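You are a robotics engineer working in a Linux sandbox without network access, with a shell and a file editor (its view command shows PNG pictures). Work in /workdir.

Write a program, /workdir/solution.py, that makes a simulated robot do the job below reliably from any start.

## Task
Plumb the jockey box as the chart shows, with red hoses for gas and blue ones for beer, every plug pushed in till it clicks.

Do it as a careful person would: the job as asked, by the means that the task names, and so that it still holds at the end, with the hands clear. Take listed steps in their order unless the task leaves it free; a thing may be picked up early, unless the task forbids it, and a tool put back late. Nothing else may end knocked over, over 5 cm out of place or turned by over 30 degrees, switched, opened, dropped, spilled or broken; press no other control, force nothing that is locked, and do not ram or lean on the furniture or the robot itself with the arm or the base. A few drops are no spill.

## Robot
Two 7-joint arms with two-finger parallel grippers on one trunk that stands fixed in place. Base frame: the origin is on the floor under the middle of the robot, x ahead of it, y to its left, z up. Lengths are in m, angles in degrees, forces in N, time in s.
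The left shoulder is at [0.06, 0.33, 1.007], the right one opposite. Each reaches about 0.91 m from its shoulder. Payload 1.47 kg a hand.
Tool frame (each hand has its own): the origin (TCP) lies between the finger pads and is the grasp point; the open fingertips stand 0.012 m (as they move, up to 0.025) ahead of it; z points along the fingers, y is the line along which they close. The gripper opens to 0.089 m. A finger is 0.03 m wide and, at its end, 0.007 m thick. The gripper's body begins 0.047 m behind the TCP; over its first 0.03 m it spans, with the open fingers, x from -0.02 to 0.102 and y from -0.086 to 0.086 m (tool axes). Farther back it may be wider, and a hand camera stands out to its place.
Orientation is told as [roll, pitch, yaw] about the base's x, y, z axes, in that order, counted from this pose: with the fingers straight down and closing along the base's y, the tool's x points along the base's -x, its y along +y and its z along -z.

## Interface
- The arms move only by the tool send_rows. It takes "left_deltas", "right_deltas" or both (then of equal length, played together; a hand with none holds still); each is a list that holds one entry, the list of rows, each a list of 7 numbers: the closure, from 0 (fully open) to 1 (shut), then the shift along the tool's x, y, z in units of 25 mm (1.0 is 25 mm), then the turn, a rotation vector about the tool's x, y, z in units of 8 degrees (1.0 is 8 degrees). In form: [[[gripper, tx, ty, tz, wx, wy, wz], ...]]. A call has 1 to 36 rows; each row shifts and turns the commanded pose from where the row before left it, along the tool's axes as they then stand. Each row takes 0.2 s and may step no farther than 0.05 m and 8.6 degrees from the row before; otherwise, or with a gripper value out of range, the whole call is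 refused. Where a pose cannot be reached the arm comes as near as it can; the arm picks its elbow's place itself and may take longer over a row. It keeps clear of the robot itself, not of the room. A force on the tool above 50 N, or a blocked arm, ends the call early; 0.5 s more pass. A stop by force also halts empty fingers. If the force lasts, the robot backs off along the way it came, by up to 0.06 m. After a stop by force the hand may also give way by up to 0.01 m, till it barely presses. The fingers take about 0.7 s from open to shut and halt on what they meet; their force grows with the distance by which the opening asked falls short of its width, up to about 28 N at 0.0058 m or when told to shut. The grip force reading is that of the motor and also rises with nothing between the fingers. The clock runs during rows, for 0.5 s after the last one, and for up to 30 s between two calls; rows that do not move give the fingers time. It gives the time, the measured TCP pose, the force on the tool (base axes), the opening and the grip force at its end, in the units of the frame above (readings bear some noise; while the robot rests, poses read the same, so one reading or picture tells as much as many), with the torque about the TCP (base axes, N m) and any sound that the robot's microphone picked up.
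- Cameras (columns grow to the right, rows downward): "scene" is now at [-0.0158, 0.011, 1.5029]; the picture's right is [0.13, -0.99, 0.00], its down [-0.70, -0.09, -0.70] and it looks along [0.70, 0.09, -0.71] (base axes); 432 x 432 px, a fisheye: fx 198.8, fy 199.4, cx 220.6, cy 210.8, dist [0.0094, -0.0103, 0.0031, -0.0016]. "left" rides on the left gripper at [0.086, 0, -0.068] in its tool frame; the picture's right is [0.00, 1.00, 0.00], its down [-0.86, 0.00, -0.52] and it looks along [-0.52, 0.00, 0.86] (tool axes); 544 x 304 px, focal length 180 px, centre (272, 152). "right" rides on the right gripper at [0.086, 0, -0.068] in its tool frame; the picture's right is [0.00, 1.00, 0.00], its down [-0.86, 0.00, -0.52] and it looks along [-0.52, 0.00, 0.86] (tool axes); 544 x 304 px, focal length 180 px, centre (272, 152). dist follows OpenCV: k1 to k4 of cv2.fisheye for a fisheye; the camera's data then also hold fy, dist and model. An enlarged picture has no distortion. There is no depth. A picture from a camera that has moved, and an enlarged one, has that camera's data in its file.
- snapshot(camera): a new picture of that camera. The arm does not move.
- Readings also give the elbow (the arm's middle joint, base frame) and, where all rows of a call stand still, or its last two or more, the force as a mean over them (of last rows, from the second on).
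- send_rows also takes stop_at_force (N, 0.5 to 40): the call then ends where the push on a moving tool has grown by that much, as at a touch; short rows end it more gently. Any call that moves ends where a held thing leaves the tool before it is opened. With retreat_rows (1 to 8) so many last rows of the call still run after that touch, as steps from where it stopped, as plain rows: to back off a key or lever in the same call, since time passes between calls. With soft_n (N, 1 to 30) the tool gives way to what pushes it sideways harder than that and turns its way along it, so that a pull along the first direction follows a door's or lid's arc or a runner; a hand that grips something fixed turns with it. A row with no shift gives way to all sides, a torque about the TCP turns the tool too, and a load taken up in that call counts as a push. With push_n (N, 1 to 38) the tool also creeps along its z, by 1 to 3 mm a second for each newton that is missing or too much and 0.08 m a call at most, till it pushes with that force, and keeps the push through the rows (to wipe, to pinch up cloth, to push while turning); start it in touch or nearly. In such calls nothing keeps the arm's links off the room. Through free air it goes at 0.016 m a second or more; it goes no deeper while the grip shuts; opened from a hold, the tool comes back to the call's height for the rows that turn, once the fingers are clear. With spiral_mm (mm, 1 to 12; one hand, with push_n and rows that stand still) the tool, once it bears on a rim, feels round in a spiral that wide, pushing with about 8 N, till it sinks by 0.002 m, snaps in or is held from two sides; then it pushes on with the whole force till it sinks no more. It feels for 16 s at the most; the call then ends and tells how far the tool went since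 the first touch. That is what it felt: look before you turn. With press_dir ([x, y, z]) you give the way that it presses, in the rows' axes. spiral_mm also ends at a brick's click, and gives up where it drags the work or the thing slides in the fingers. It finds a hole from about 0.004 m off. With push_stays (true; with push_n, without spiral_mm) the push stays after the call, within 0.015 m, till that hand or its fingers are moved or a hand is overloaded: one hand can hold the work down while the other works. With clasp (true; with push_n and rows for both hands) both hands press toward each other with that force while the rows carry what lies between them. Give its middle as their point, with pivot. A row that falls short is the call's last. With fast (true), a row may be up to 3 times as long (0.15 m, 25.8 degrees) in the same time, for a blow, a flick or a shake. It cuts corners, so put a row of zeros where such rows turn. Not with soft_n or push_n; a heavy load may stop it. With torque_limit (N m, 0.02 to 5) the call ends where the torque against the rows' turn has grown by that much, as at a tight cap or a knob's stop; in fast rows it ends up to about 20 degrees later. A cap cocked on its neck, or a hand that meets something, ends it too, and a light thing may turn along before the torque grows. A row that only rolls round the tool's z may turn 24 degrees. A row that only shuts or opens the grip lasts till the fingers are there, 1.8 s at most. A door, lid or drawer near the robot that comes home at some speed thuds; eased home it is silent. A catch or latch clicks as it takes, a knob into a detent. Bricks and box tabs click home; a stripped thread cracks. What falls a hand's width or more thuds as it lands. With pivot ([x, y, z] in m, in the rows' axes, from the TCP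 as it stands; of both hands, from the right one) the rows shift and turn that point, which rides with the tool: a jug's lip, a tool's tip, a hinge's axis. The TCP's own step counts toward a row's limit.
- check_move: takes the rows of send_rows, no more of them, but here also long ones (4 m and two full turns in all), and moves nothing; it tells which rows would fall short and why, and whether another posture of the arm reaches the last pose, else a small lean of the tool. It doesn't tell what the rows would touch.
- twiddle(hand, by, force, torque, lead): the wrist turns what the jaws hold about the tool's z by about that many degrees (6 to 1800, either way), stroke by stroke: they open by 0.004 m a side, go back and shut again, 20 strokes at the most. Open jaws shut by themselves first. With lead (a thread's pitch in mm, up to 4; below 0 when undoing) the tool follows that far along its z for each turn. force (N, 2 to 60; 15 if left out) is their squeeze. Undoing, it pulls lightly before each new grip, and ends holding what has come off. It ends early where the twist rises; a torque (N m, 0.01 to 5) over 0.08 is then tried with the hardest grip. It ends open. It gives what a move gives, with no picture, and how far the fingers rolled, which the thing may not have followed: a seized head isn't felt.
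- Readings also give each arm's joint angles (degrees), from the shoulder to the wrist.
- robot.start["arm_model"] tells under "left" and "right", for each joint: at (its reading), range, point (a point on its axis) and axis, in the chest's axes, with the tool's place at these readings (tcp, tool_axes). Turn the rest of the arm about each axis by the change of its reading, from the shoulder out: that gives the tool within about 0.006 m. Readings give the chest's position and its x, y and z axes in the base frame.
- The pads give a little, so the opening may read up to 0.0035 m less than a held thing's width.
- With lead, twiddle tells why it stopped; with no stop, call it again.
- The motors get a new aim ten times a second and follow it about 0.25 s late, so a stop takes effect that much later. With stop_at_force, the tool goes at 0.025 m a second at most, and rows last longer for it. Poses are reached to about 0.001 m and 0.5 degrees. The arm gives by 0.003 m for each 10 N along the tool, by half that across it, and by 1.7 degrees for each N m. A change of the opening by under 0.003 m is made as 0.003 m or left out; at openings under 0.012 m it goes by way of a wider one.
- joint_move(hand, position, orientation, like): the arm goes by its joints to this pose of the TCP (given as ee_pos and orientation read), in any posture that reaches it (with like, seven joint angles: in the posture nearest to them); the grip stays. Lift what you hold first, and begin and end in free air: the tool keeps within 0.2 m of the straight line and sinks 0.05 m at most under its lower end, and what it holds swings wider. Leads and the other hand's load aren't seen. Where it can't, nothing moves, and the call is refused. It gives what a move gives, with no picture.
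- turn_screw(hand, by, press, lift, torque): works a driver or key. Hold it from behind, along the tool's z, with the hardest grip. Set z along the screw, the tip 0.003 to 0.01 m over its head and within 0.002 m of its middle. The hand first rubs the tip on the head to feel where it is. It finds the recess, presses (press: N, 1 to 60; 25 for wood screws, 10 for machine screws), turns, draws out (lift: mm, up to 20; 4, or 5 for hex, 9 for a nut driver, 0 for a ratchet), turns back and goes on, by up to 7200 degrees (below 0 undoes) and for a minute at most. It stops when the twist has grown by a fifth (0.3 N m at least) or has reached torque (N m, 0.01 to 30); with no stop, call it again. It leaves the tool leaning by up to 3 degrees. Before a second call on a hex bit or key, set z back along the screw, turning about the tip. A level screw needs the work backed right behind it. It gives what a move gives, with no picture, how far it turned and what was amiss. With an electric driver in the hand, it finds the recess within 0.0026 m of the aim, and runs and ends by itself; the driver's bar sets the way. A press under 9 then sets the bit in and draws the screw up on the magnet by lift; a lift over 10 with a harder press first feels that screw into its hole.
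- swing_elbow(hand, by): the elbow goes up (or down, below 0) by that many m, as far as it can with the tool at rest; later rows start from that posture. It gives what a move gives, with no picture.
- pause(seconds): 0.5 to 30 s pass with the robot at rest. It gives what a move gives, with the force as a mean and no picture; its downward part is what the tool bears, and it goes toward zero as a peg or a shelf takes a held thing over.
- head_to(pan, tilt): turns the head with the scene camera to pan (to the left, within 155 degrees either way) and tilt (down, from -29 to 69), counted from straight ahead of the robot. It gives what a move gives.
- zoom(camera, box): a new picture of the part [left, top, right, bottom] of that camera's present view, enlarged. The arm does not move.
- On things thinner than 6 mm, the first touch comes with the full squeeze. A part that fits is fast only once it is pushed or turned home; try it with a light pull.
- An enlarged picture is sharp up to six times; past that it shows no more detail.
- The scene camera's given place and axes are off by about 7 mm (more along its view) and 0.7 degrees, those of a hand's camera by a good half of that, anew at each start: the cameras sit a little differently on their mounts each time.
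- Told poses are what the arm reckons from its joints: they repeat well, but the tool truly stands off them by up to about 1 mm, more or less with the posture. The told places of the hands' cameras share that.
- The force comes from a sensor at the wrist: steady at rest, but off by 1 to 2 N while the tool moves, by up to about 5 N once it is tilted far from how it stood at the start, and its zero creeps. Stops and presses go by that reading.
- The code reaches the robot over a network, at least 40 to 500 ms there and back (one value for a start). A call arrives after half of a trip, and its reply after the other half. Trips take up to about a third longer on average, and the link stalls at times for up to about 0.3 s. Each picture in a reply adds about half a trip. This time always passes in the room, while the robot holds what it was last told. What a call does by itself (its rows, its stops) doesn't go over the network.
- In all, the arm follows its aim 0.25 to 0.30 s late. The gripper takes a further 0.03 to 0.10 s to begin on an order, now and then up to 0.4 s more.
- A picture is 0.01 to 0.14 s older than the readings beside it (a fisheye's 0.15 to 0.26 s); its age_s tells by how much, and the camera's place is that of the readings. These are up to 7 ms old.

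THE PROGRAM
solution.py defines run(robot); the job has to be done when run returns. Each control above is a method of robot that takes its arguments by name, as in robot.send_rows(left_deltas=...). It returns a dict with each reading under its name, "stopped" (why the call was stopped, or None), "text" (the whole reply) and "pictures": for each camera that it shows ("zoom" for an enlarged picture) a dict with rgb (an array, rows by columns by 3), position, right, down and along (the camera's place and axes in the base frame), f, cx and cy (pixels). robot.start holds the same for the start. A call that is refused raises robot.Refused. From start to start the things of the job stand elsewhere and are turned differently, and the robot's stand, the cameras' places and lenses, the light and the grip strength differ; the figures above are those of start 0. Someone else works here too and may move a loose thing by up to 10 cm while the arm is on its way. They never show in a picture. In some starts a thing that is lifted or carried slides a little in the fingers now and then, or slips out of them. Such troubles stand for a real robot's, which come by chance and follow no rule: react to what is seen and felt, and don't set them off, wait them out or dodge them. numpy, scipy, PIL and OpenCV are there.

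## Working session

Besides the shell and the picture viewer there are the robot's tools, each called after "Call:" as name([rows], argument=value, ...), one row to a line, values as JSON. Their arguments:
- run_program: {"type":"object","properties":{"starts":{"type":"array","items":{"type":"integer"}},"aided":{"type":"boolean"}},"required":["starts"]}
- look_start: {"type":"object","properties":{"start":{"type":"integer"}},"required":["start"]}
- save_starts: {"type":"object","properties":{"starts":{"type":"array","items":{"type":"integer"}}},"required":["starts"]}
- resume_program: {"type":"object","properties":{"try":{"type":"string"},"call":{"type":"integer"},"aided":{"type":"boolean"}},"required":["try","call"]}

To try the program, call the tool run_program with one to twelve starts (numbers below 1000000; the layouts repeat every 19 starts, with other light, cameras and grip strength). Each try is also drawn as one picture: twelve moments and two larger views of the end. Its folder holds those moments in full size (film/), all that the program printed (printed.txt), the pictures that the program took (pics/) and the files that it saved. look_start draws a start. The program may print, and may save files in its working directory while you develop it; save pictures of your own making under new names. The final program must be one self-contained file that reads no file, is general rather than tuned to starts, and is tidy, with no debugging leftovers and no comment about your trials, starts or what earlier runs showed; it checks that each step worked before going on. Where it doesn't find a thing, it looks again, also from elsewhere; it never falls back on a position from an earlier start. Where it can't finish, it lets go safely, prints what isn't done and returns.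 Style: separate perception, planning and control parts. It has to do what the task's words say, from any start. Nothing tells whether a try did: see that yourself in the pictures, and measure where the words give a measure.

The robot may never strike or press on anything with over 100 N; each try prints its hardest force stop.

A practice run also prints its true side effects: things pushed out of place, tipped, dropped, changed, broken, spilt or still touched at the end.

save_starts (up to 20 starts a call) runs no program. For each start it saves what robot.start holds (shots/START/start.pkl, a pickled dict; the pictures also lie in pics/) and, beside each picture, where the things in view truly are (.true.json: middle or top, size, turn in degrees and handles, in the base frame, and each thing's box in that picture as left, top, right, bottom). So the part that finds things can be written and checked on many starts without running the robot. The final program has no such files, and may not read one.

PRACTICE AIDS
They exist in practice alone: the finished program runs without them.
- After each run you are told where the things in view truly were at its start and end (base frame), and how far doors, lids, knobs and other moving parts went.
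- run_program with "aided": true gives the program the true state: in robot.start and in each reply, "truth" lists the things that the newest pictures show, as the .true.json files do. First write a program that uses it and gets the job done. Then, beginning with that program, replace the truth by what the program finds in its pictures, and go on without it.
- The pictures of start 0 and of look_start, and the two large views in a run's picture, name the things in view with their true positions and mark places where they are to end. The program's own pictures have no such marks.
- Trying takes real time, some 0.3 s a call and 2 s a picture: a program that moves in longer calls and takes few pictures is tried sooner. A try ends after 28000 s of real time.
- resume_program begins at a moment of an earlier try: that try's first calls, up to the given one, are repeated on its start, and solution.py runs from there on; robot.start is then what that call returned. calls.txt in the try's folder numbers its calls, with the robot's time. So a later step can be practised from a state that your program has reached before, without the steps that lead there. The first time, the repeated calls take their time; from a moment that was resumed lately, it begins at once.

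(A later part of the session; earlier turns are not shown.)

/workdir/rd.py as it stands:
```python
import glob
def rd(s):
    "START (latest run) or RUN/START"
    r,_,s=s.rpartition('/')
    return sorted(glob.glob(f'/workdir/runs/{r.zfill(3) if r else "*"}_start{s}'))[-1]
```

```bash
cd /workdir && wc -l src/*.py && python sm.py 133 134 136 | cut -c1-220
```

```text
    94 src/0_head.py
   399 src/1_perception.py
   312 src/2_hoses.py
    80 src/3_bench.py
   205 src/4_model.py
   598 src/5_plans.py
   195 src/6_control.py
   375 src/7_job.py
  2258 total
== 030_start133
 S1@67 L r(.58,.47,93 HI)>(.45,.55,102)
 S2@99 NONE R b(.60,-.32,-87)>(.48,-.43,-98)
 S3@132 NONE R r(.62,-.11,-73 HI)>(.44,-.17,-90)
 S4@164 R r(.44,-.17,-90 HI)>(.44,-.35,-90)
 S5@196 L b(.47,.43,91 HI)>(.48,.57,89)
 S6@228 R r(.44,-.35,-90)>(.52,-.47,-80)
 S7@260 L r(.45,.20,95)>reg-cider & R r(.53,-.47,-78)>keg-cider@-120 P5+ P21-5.1 !no click at red cider socket of keg! s15
 S8@394 R r(.46,-.28,-118)>keg-cider@-90 P21-6.5 m8.3 !no click at red cider socket of keg! s17
 S9@498 R r(.47,-.28,-127)>keg-cider@-150 m8.2 P21-22.1 !right hand was stopped on its way! s19
 S10@559 NONE L r(.52,.44,90 HI)>(.53,.49,88)
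 S11@591 NONE R b(.48,-.43,-98)>box-stout & L b(.56,.24,90)>keg-stout@120 P5+ P6+
 S12@665 NONE L r(.53,.48,90)>reg-stout & R r(.51,-.19,-89)>(.44,-.09,-108) P21-12.6 !left hand was stopped on its way! s26
 S13@743 NONE R r(.50,-.29,-82)>(.47,-.43,-93) !right hand was stopped on its way! s28
 S14@777 NONE R r(.50,-.29,-264 flip)>(.49,-.41,-272) !right hand was stopped on its way! s30
 S15@812 NONE R r(.51,-.30,-86)>(.50,-.43,-90) !right hand was stopped on its way! s32
 S16@846 NONE R r(.51,-.30,-88)>(.49,-.43,-92) !right hand was stopped on its way! s34
 S17@880 NONE R r(.51,-.30,-269 flip)>(.49,-.43,-272) !right hand was stopped on its way! s36
 S18@915 NONE R r(.52,-.31,-92)>(.49,-.43,-92) !right hand was stopped on its way! s38
 S19@949 NONE R r(.52,-.31,-273 flip)>(.49,-.43,-272) !right hand was stopped on its way! s40
 S20@984 NONE R r(.52,-.31,-95)>(.47,-.43,-94) !right hand was stopped on its way! s42
 S21@1019 NONE L b(.48,.56,89)>box-cider & R b(.48,-.11,-85)>keg-cider@-120 h0.22 [-0. -0.8 0.1] -1.8 m-1.3 P21-10.5 !left hand was stopped on its way! s44
 S22@1103 NONE L r hose.08(.61,.25,211 flip) o26>(.46,.21,282) !left hand was stopped on its way! s45
 S23@1126 NONE L r hose.08(.61,.25,29) o26>(.46,.21,102) !hose could not be lifted! s46
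 S24@1157 NONE L r hose.09(.60,.24,43) o26>(.47,.20,102) !hose could not be lifted! s47
 S25@1187 NONE L r hose.10(.59,.23,50) o26>(.47,.18,102)
 S26@1219 NONE L b hose.08(.60,-.01,3 HI) o26>(.44,.45,100) !left hand was stopped on its way! s50
 S27@1242 NONE L b hose.09(.59,-.02,9 HI) o26>(.45,.44,100) !hose could not be lifted! s51
 S28@1273 NONE L b hose.11(.57,-.02,11 HI) o26>(.45,.42,100) !hose could not be lifted! s52
 S29@1303 NONE L b hose.10(.57,-.02,191 flip HI) o26>(.45,.42,280) !hose could not be lifted! s53
 S30@1334 NONE L b hose.09(.58,-.02,11 HI) o26>(.45,.44,100) !left hand was stopped on its way! s54
 S31@1357 NONE L b hose.10(.57,-.02,11 HI) o26>(.45,.42,100)
 S32@1389 NONE L b(.43,.52,98)>box-cider@17 & R b(.51,-.15,-82)>keg-cider@-120 h0.18 [ 0.3 -0.4 0.3] 0.2 P21-10.7 m-1.3 m-1.8 m-1.5 m-1.6 P19+ r0.49 P21-4.9 m8.1 P8+
 S33@1552 NONE R r(.53,-.34,-106)>(.48,-.37,-100)
 S34@1584 NONE L r(.47,.30,73)>reg-stout & R r(.48,-.37,-99)>(.43,-.09,-107) m2.0 m3.0 P13+
 S35@1658 NONE !NOPLAN!
 S36@1670 NONE !NOPLAN!
 S37@1682 NONE !NOPLAN!
 S38@1694 NONE !NOPLAN!
 S39@1706 NONE !NOPLAN!
 S40@1718 NONE
== 030_start134
 S1@67 R r(.39,-.09,-92 TIP)>(.33,-.39,-102)
 S2@114 R r(.47,-.17,-98,r17 HI) o23>(.37,-.47,-94)
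 S3@151 L r(.47,.27,82) o23>(.32,.65,90)
 S4@185 L b(.50,.29,82,r-17 HI) o27>(.28,.43,97)
 S5@224 NONE L r(.43,.28,72 HI)>(.34,.31,93)
 S6@258 R b(.40,-.24,-72,r-17) o27>(.35,-.47,-86)
 S7@297 R r(.39,-.04,-62,r-17) o27>(.29,-.17,-93)
 S8@336 R b(.31,-.29,-100)>(.42,-.43,-85)
 S9@369 R b(.42,-.43,-74)>box-stout & L b(.39,.24,85)>keg-stout@120 P6+ P5+
 S10@446 R b(.36,-.35,-97)>(.33,-.43,-103)
 S11@479 L b(.30,.22,310 flip)>(.31,.31,279)
 S12@514 L r(.30,.50,95)>(.31,.55,95)
 S13@548 L r(.31,.55,94)>reg-cider & R r(.30,-.13,-97)>keg-cider@-120 P8+ P6+
 S14@625 L b(.32,.31,302 flip)>(.29,.27,294)
 S15@660 R b(.34,-.36,-99)>(.32,-.39,-107)
 S16@693 R r(.39,-.28,-93)>reg-stout@17 & L r(.34,.38,108)>keg-stout@120 m2.8 P9+ P4+
 S17@772 R b(.35,-.34,-105)>(.31,-.41,-101)
 S18@805 L b hose.30(.37,-.03,84) o26>(.33,.28,92)
 S19@838 !NOPLAN!
 S20@850 !NOPLAN!
 S21@862 !NOPLAN!
 S22@874 !NOPLAN!
 S23@886 !NOPLAN!
 S24@898
== 030_start136
 S1@67 L r(.51,.37,81)>(.37,.55,103)
 S2@101 L r(.53,.32,68)>(.50,.51,91)
 S3@135 L b(.46,.35,91) o27>(.39,.37,102) !left hand was stopped on its way! s05
 S4@158 L b(.46,.35,271 flip) o27>(.39,.37,283)
 S5@192 R b(.47,-.30,-86)>(.34,-.57,-95)
 S6@226 R r(.48,-.20,-40)>(.44,-.37,-86)
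 S7@259 L b(.39,.10,119,r-17) o27>(.34,.07,97)
 S8@297 R r(.44,-.36,-83)>(.48,-.57,-83)
 S9@330 L r(.50,.51,92)>reg-cider & R r(.52,-.17,-84)>keg-cider@-120 P5+ P5+
 S10@404 L r(.39,.10,95,r17) o27>(.41,.15,93)
 S11@443 L r(.41,.15,93)>(.43,.19,92)
 S12@477 L r(.43,.19,92)>(.41,.23,92)
 S13@511 L r(.41,.23,93)>(.42,.27,89)
 S14@544 L r(.42,.27,89)>(.48,.33,81)
 S15@577 R b(.34,-.56,-94 HI)>(.38,-.57,-85)
 S16@610 R b(.38,-.57,-90 HI)>(.32,-.57,-91)
 S17@643 R b(.32,-.57,-97 HI)>(.36,-.57,-87)
 S18@676 R b(.36,-.57,-98 HI)>(.41,-.57,-84)x
 S19@711 R b(.41,-.57,-90 HI)>(.32,-.57,-91)
 S20@744 R r(.43,-.34,-67)>reg-stout & L r(.48,.31,80)>keg-stout@120 P6+ P6+
 S21@820 L b(.44,.33,267 flip)>(.41,.47,269)
 S22@855 R b(.52,-.48,-56)>box-stout & L b(.36,.16,87)>keg-stout@150 P5+ P7+
 S23@933 R b(.38,-.21,-93 HI)>(.37,-.53,-92)
 S24@967 L b hose.04(.54,.05,42) o26>(.38,.06,92) !left hand was stopped on its way! s50
 S25@1002 L b hose.04(.54,.05,44) o26>(.38,.06,92) !left hand was stopped on its way! s52
 S26@1038 R b hose.04(.55,.04,-314) o26>(.38,.08,-267) !right hand was stopped on its way! s54
 S27@1074 L b hose.06(.54,.03,40) o26>(.37,.05,96) !left hand was stopped on its way! s56
 S28@1109 L b hose.04(.56,.05,49,r-11) o18>(.37,.06,96) !left hand was stopped on its way! s58
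 S29@1144 R b hose.06(.54,.03,-316) o26>(.37,.05,-264) !right hand was stopped on its way! s60
 S30@1181 R b hose.04(.56,.05,-311,r-11) o18>(.37,.06,-264) !right hand was stopped on its way! s62
 S31@1218 L b(.58,.08,54,r-9) o27>box-cider & R b(.36,-.54,-107)>keg-cider@-120 !hose could not be lifted! s63 !HOOKED [ 1.2 -3.6 -2.9]! s64
 S32@1274 R b hose.26(.45,-.15,-273) o26>(.38,.06,-264)
 S33@1308 L b hose.23(.38,.09,69) o26>(.38,.10,89)
 S34@1340 L b hose.23(.37,.09,84) o26>(.38,.10,90)
 S35@1374 L b hose.24(.38,.08,88) o26>(.37,.12,92)
 S36@1406 R b(.37,-.33,-82)>(.42,-.51,-86)
 S37@1439 R b(.49,.15,-296)>(.36,.13,-259) !right hand was stopped on its way! s76
 S38@1474 L b(.50,.15,73)>(.36,.17,103)
 S39@1508 L b(.38,.17,301 flip)>(.36,.23,284)
 S40@1542 L b(.36,.23,119)>box-cider & R b(.43,-.43,-91)>keg-cider@-120 !blue hose does not show where it was seen! s81
 S41@1564
```

```bash
cd /workdir && cat src/7_job.py
```

```text
# ======================================================================================
# The job
# ======================================================================================

USUAL_TABLE = 0.74
MOST_ROUNDS, MOST_SHIFTS = 40, 8
WIDE_OPENING = 0.08
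# A pull on a finished hose with more than this many newtons could rock its keg.
GENTLE = 6
START_GAP = 0.005
HARDEST_PUSH = 25
SEARCH = 0.001 * np.array([(0, 0), (0, 1.8), (0, -1.8), (2, 0), (-2, 0), (0, 3.6), (0, -3.6),
                           (2, 2.5), (-2, 2.5), (2, -2.5), (-2, -2.5)])
ROCKING = np.array([(0, 1, 0), (0, 0, 0.6), (0, -1, 0), (0, 0, -0.6)])


class Job:
    def __init__(self, robot):
        self.link, self.head, self.bench = Link(robot), Head(robot), None
        self.hands = {name: Hand(self.link, name) for name in HANDS}

    # ---- Getting to know the bench ----

    def find_bench(self):
        """Look from one angle after another till all the fixtures show; give the pictures in which they do."""
        for _ in Head.ANGLES:
            self.head.take_next_angle()
            tiles = self.head.raw_views()
            fixtures, table = find_fixtures(table_view(tiles, USUAL_TABLE))
            if sorted(fixture.kind for fixture in fixtures) == ["box", "keg", "keg", "regulator"]:
                self.bench = Bench(table, fixtures)
                return tiles
        raise Trouble("the two kegs, the regulator and the box were not all found")

    def look_round(self):
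        """Measure the sockets and the cameras' mounts, and read which drink each socket is for."""
        tiles, sightings = self.find_bench(), []
        bench, fixtures = self.bench, self.bench.fixtures
        for tile in tiles:
            rings = find_rings(tile)
            sightings += [("scene", tile, fixture, match_rings(tile, rings, fixture, [0, 1], 0.012)) for fixture in fixtures]
        for hand in self.hands.values():
            sightings += self.tour(hand)
        mounts = adjust([sighting for sighting in sightings if sighting[3] is not None], fixtures)
        self.head.mount = mounts["scene"]
        for name, hand in self.hands.items():
            hand.mount = mounts[name]
        bench.table = float(np.median([fixture.middle[2] - KINDS[fixture.kind][2] for fixture in fixtures]))
        top = table_view([tile.corrected(self.head.mount) for tile in tiles], bench.table)
        bench.colour, bench.outline = find_table(top, bench.table, fixtures)
        for keg, drink in zip(sorted(bench.kegs, key=lambda keg: greenness(top, keg)), DRINKS):
            keg.drinks = (drink, drink)
        for fixture in fixtures:
            if fixture.kind != "keg":
                fixture.drinks = DRINKS if reads_cider(top, fixture, 1) > reads_cider(top, fixture, 0) else DRINKS[::-1]
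        bench.sockets = [Socket(fixture, index) for fixture in fixtures for index in (0, 1)]
        note_bench(self, sightings, mounts)  #DEV

    def tour(self, hand):
        """Show a hand's camera the nearest keg and panel from several sides."""
        sightings, side = [], SIDE[hand.name]
        keg, panel = (max((fixture for fixture in self.bench.fixtures if (fixture.kind == "keg") == is_keg),
                          key=lambda fixture: side * fixture.middle[1]) for is_keg in (True, False))
        stops = [(keg, pose_at(keg.middle + [-0.02, 0, 0.15], side * np.radians(yaw), np.radians(pitch)))
                 for yaw, pitch in ((190, 13), (100, 18), (95, 75), (135, 75))]
        for yaw, rise in ((45, 0.15), (0, 0.09)):
            yaw = bearing(panel.back) + side * np.radians(yaw)
            stops.append((panel, pose_at(panel.middle - 0.2 * heading(yaw) + rise * UP, yaw, -0.2)))
        for fixture, pose in stops:
            ways = ([pose], [aloft(pose, hand.name, self.bench), pose])
            way = next((way for way in ways if way_is_clear([hand.pose] + way, self.bench, 0.04) and hand.reaches(way)), None)
            if way is not None:
                hand.go(*way)
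                view = hand.raw_view(fixture.points, 0.07)
                sightings.append((hand.name, view, fixture, match_rings(view, find_rings(view), fixture, [0, 1], 0.06)))
        self.withdraw(hand)
        return sightings

    def look_over(self):
        top = table_view(self.head.views(), self.bench.table)
        follow_fixtures(top, self.bench)
        survey = survey_table(top, self.bench)
        note_survey(self, top, survey)  #DEV
        return survey

    def choose(self, survey, patient):
        """The best plan that the arms can follow."""
        for plan in plans(survey, self.bench, patient):
            ways = [(errand.grasp.hand, errand.waypoints) for errand in plan]
            ways += [(errand.tipping.hand, errand.tipping.waypoints) for errand in plan if errand.tipping]
            if all(self.hands[name].reaches(way) for name, way in ways):
                return plan
        return None

    # ---- Getting away ----

    def shed(self, hand, pull):
        """Get rid of a hose that has caught on the hand and pulls it this way: give way, point the camera
        along the pull so that the hose slides off it, and draw back."""
        hand.move(moved(hand.here, 0.04 * pull), stop_at_force=10)
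        pose = hand.here
        yaw = min((bearing(-pull) + 2 * np.pi * turns for turns in (-1, 0, 1)), key=lambda yaw: abs(yaw - pose[3]) + 9 * (not can_face(yaw, hand.name)))
        pose = pose_at(np.r_[pose[:2], max(pose[2], self.bench.table + 0.12)], yaw, -0.7)
        way = [pose, moved(pose, 0.08 * heading(yaw) + 0.03 * UP)]
        if way_is_clear([hand.here] + way, self.bench):
            hand.move(*way, stop_at_force=10)

    def withdraw(self, hand):
        """Feel the way up and over to the waiting place."""
        park, rest = park_pose(hand.name), hand.force
        for _ in range(5):
            top = aloft(hand.pose, hand.name, self.bench)
            ways = ([top, park], [top, np.r_[park[:3], top[3:]]], [np.r_[top[:3], hand.pose[3:]]])
            if hand.move(*next((way for way in ways if hand.reaches(way)), ways[-1]), stop_at_force=8) or not self.link.touched:
                break
            note("HOOKED", (hand.force - rest).round(1)); note_scene(self)  #DEV
            self.shed(hand, unit(hand.force - rest))
        hand.settle_in_park()

    def leave(self, hand, opening):
        """Let go, back off along the fingers and go to wait."""
        if not hand.is_parked:
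            hand.jaws(opening)
            hand.move(moved(hand.here, -0.08 * hand.tool[1][:, 2]), stop_at_force=8)
            self.withdraw(hand)

    # ---- Taking hold ----

    def sight(self, hand, grasp):
        """Look at a plug or hose from close by and say at which pose to take it."""
        point, yaw = grasp.pose[:3], grasp.pose[3]
        view = hand.view([point], 0.045)
        if grasp.plug:
            plug = plug_near(view, point, bearing(grasp.plug.axis), grasp.colour, self.bench)
            found = plug and (plug.at(HOLD_DISTANCE), yaw + wrap(bearing(plug.axis) - bearing(grasp.plug.axis)))
        else:
            found = hose_near(view, point, yaw, grasp.colour)
        note_sight(view, grasp, found)  #DEV
        if found:
            return pose_at(*found, *grasp.pose[4:])
        if self.bench.missed(grasp.pose):
            return grasp.pose
        raise Trouble(f"the {grasp.colour} hose does not show where it was seen")

    def on_table(self, hand, pose):
        """The pose at which the fingertips, as they stand, would touch the table astride this grasp."""
        return moved(pose, (self.bench.table + fingertip_drop(pose, hand.read("width")) - pose[2]) * rising(pose))

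    def touch_table(self, hand, pose):
        """Lower the hand, which is nearly there, till the fingertips just touch the table."""
        low, rest = self.on_table(hand, pose), hand.force[2]
        for _ in range(9):
            hand.nudge(np.r_[0.5 * (low[:2] - hand.point[:2]), -0.001])
            if hand.force[2] - rest > 1.3:
                break
        note("   touch", round((hand.point[2] - low[2]) * 1000, 1), ((hand.point - low[:3])[:2] * 1000).round(1))  #DEV
        if abs(hand.point[2] - low[2]) > 0.004:
            raise Trouble("the fingertips did not come down on the table")
        hand.nudge((0.0005 + 0.0003 * (hand.force[2] - rest)) * UP)

    def take(self, hand, grasp):
        hand.jaws(grasp.opening)
        hand.go(grasp.approach[0])
        hand.go(*grasp.approach[1:], stop_at_force=8)
        pose = self.sight(hand, grasp)
        low = self.on_table(hand, pose)
        hand.go(moved(low, 0.024 * rising(pose)), stop_at_force=8)
        hand.go(moved(low, 0.0035 * rising(pose)), step=0.003, stop_at_force=4)
        self.touch_table(hand, pose)
        if abs(pose[5]) > 0.2:
            hand.jaws(2 * BODY_RADIUS + 0.003)
            self.touch_table(hand, pose)
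        hand.jaws(0)
        if not (hand.holds_plug if grasp.plug else hand.holds_hose):
            raise Trouble("the fingers did not close on the plug or hose alone")
        return Grip.at(pose, hand.point[2] - self.bench.table)

    # ---- Plugging in ----

    def line_up(self, hand, socket, grip):
        """Look at the plug in the fingers and at its socket; give the pose with the tip before the hole."""
        if not hand.holds_plug:
            raise Trouble("the plug has slipped out of the fingers")
        inward = socket.fixture.inward
        view = hand.view([hand.point, socket.point], 0.025)
        axes = hand.tool[1] @ FINGERS_DOWN @ turn([0, grip.lean, 0])
        shift, tilt, plug_fit = find_held_plug(view, socket.colour, hand.point + axes @ grip.middle, axes)
        point, ring_fit = locate_ring(view, socket.point, inward, socket.colour, 0.014)
        note("   ring", round(ring_fit, 2), ((point - socket.point) * 1000).round(1), "plug", round(plug_fit, 2), (shift * 1000).round(1), np.degrees(tilt).round(1))  #DEV
        note_held(hand, "standoff", grip, view)  #DEV
        if ring_fit < 0.4:
            raise Trouble(f"{socket} is not where it was seen")
        grip = grip.slipped(shift + [0, 0, 0.0005], tilt)
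        start = moved(grip.pose_before(socket, hand.pose, START_GAP), point - socket.point)
        if plug_fit < 0.15 or not way_is_clear([start, moved(start, (START_GAP + STEM_END) * inward)], self.bench, -0.002):
            raise Trouble("the plug has slipped in the fingers")
        return start

    def press_in(self, hand, socket, aim, rest):
        """Push on, giving way sideways and rocking the plug so that it cannot wedge, till it clicks."""
        inward, frame = socket.fixture.inward, plug_axes(aim, socket)
        clicks, first = self.link.clicks, hand.point
        for count in range(22):
            force, (tcp, axes) = hand.force - rest, hand.tool
            rocking = turn(frame @ ROCKING[count % 4] * np.radians(np.clip(0.5 * (count - 3), 0, 4)))
            twist = 0.8 * rotvec_of(rocking @ tool_of(aim)[1] @ axes.T)
            advance = np.clip(0.0007 * (min(13 + 2 * count, HARDEST_PUSH) + force @ inward), -0.003, 0.003)
            hand.nudge(advance * inward + 0.0003 * (force - inward * (force @ inward))
                       + np.cross(twist, tcp - socket.at(0.004)), twist)
            if self.link.clicks > clicks or (hand.point - first) @ inward > STEM_END + 0.003:
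                break
        note("   pressed", count, self.link.clicks > clicks, round((hand.point - aim[:3]) @ inward * 1000 - 1000 * START_GAP, 1), ((hand.point - aim[:3]) @ frame * 1000)[1:].round(1), (hand.force - rest).round(1))  #DEV
        hand.nudge(0.0006 * (hand.force - rest))
        return self.link.clicks > clicks

    def push_home(self, hand, socket, grip):
        """Feel for the hole round the place where it was seen, and press the plug in."""
        inward, rest = socket.fixture.inward, hand.force
        start = self.line_up(hand, socket, grip)
        face, presses = 0.0, 0
        for left, up in SEARCH:
            aim = moved(start, plug_axes(start, socket) @ [0, left, up])
            hand.go(moved(aim, -0.007 * inward), step=0.005, stop_at_force=8)
            hand.move(aim, step=0.004, stop_at_force=6)
            hand.move(moved(aim, (START_GAP + 0.008) * inward), step=0.0016, stop_at_force=9)
            depth = (hand.point - aim[:3]) @ inward - START_GAP
            note("   mouth", left, up, round(depth * 1000, 1))  #DEV
            if not hand.holds_plug or presses == 3:
                break
            if depth > face + 0.0025:
                presses += 1
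                if self.press_in(hand, socket, aim, rest):
                    socket.filled = True
                    return
            face = depth if depth < face or presses else face
            hand.move(moved(aim, -0.003 * inward), step=0.004, stop_at_force=15)
        hand.move(moved(start, -LOOK_GAP * inward), step=0.005, stop_at_force=15)
        raise Trouble(f"no click at {socket}")

    # ---- Carrying ----

    def go_back(self, hands, ways):
        """Lead the hands back along these ways from where they have come to."""
        nearest = int(np.argmin(hands[0].distances(np.array(ways[0]))))
        return move_together(hands, [way[nearest::-1] for way in ways], stop_at_force=10)

    def set_down(self, hand):
        low = np.r_[hand.pose[:2], self.bench.table + fingertip_drop(hand.pose, 0) + 0.002, hand.pose[3:]]
        hand.move(low, step=0.004, stop_at_force=4)

    def put_back(self, errands):
        """Lay a hose back to where it lay."""
        hands = [self.hands[errand.grasp.hand] for errand in errands]
        if hands and self.go_back(hands, [[moved(errand.grasp.pose, 0.015 * rising(errand.grasp.pose))] + errand.lift for errand in errands]):
            for hand in hands:
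                self.set_down(hand)

    def put_aside(self, errand, anchor, survey):
        """Lay down the free end of a hose that is plugged in at `anchor`."""
        hand = self.hands[errand.grasp.hand]
        way = next((way for way in ways_aside(errand.grasp, hand.pose, anchor, survey, self.bench) if hand.reaches(way)), None)
        if way and hand.move(*way, stop_at_force=10):
            self.set_down(hand)

    def deliver(self, hand, errand, grip):
        try:
            hand.go(*errand.carry, stop_at_force=10 if errand.socket or errand.tipping else GENTLE)
            if errand.socket:
                self.push_home(hand, errand.socket, grip)
            else:
                self.set_down(hand)
        except Trouble:
            self.bench.misses.append(errand.carry[-1])
            self.go_back([hand], [errand.lift[-1:] + errand.carry])
            raise

    @contextmanager
    def tipped(self, tipping):
        """Hold a keg tipped back for a while, if the errand asks for that."""
        if tipping is None:
            yield
            return
        hand = self.hands[tipping.hand]
        hand.jaws(WIDE_OPENING)
        hand.go(tipping.approach[0])
        hand.go(*tipping.approach[1:], step=0.01, stop_at_force=8)
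        hand.jaws(0)
        try:
            if abs(hand.read("width") - KEG_BLOCK_DEPTH) > 0.006:
                raise Trouble("the fingers did not close on the keg's top")
            hand.go(*tipping.back, step=0.005, stop_at_force=35)
            note_scene(self)  #DEV
            yield
            tipping.keg.points = tipping.upright
        finally:
            self.go_back([hand], [tipping.arc])
            self.leave(hand, WIDE_OPENING)

    def carry_out(self, plan, survey):
        hands, grips, under_way = [self.hands[errand.grasp.hand] for errand in plan], [], []
        note_plan(plan)  #DEV
        try:
            for hand, busy in zip(hands, plan):
                grips.append(self.take(hand, busy.grasp))
            under_way = list(plan)
            if not move_together(hands, [errand.lift for errand in plan], stop_at_force=GENTLE):
                raise Trouble("the hose could not be lifted")
            note_scene(self)  #DEV
            for hand, busy, grip in zip(hands, plan, grips):
                with self.tipped(busy.tipping):
                    self.deliver(hand, busy, grip)
                note_scene(self)  #DEV
                under_way.remove(busy)
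                self.leave(hand, busy.grasp.opening)
        except Trouble as trouble:
            print(f"{trouble}; trying again")
            note("TROUBLE", trouble)  #DEV
            note_scene(self)  #DEV
            self.bench.misses.append(busy.grasp.pose)
            holding = [errand for errand in under_way if self.hands[errand.grasp.hand].read("width") > 0.002]
            if holding and plan[0].socket and plan[0].socket.filled:
                self.put_aside(holding[0], plan[0].socket, survey)
            else:
                self.put_back(holding)
            for hand, errand in zip(hands, plan):
                self.leave(hand, errand.grasp.opening)

    # ---- The whole job ----

    def let_go(self):
        for hand in self.hands.values():
            with suppress(Trouble):
                self.leave(hand, max(hand.read("width"), PLUG_OPENINGS[0]))

    def plumb(self):
        """Look, plan and act, again and again, till every socket has its plug."""
        blanks = shifts = 0
        for _ in range(MOST_ROUNDS):
            if all(socket.filled for socket in self.bench.sockets) or blanks > len(Head.ANGLES):
                break
            survey = self.look_over()
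            plan = self.choose(survey, patient=shifts < MOST_SHIFTS)
            blanks = 0 if plan else blanks + 1
            if plan is None:
                note("NOPLAN")  #DEV
                self.bench.misses.clear()
                self.head.take_next_angle()
                continue
            shifts = 0 if plan[0].socket else shifts + 1
            with suppress(Trouble):
                self.carry_out(plan, survey)
            self.let_go()
        self.look_over()  #DEV

    def work(self):
        for hand in self.hands.values():
            hand.settle_in_park()
        self.look_round()
        self.plumb()
        left_over = [str(socket) for socket in self.bench.sockets if not socket.filled]
        if left_over:
            raise Trouble("no plug is in " + ", ".join(left_over))


def run(robot):
    job = Job(robot)
    try:
        job.work()
        print("All four hoses are plugged in, each plug with a click.")
    except Trouble as trouble:
        if job.bench:
            job.let_go()
        print(f"The jockey box is not fully plumbed: {trouble}.")
```

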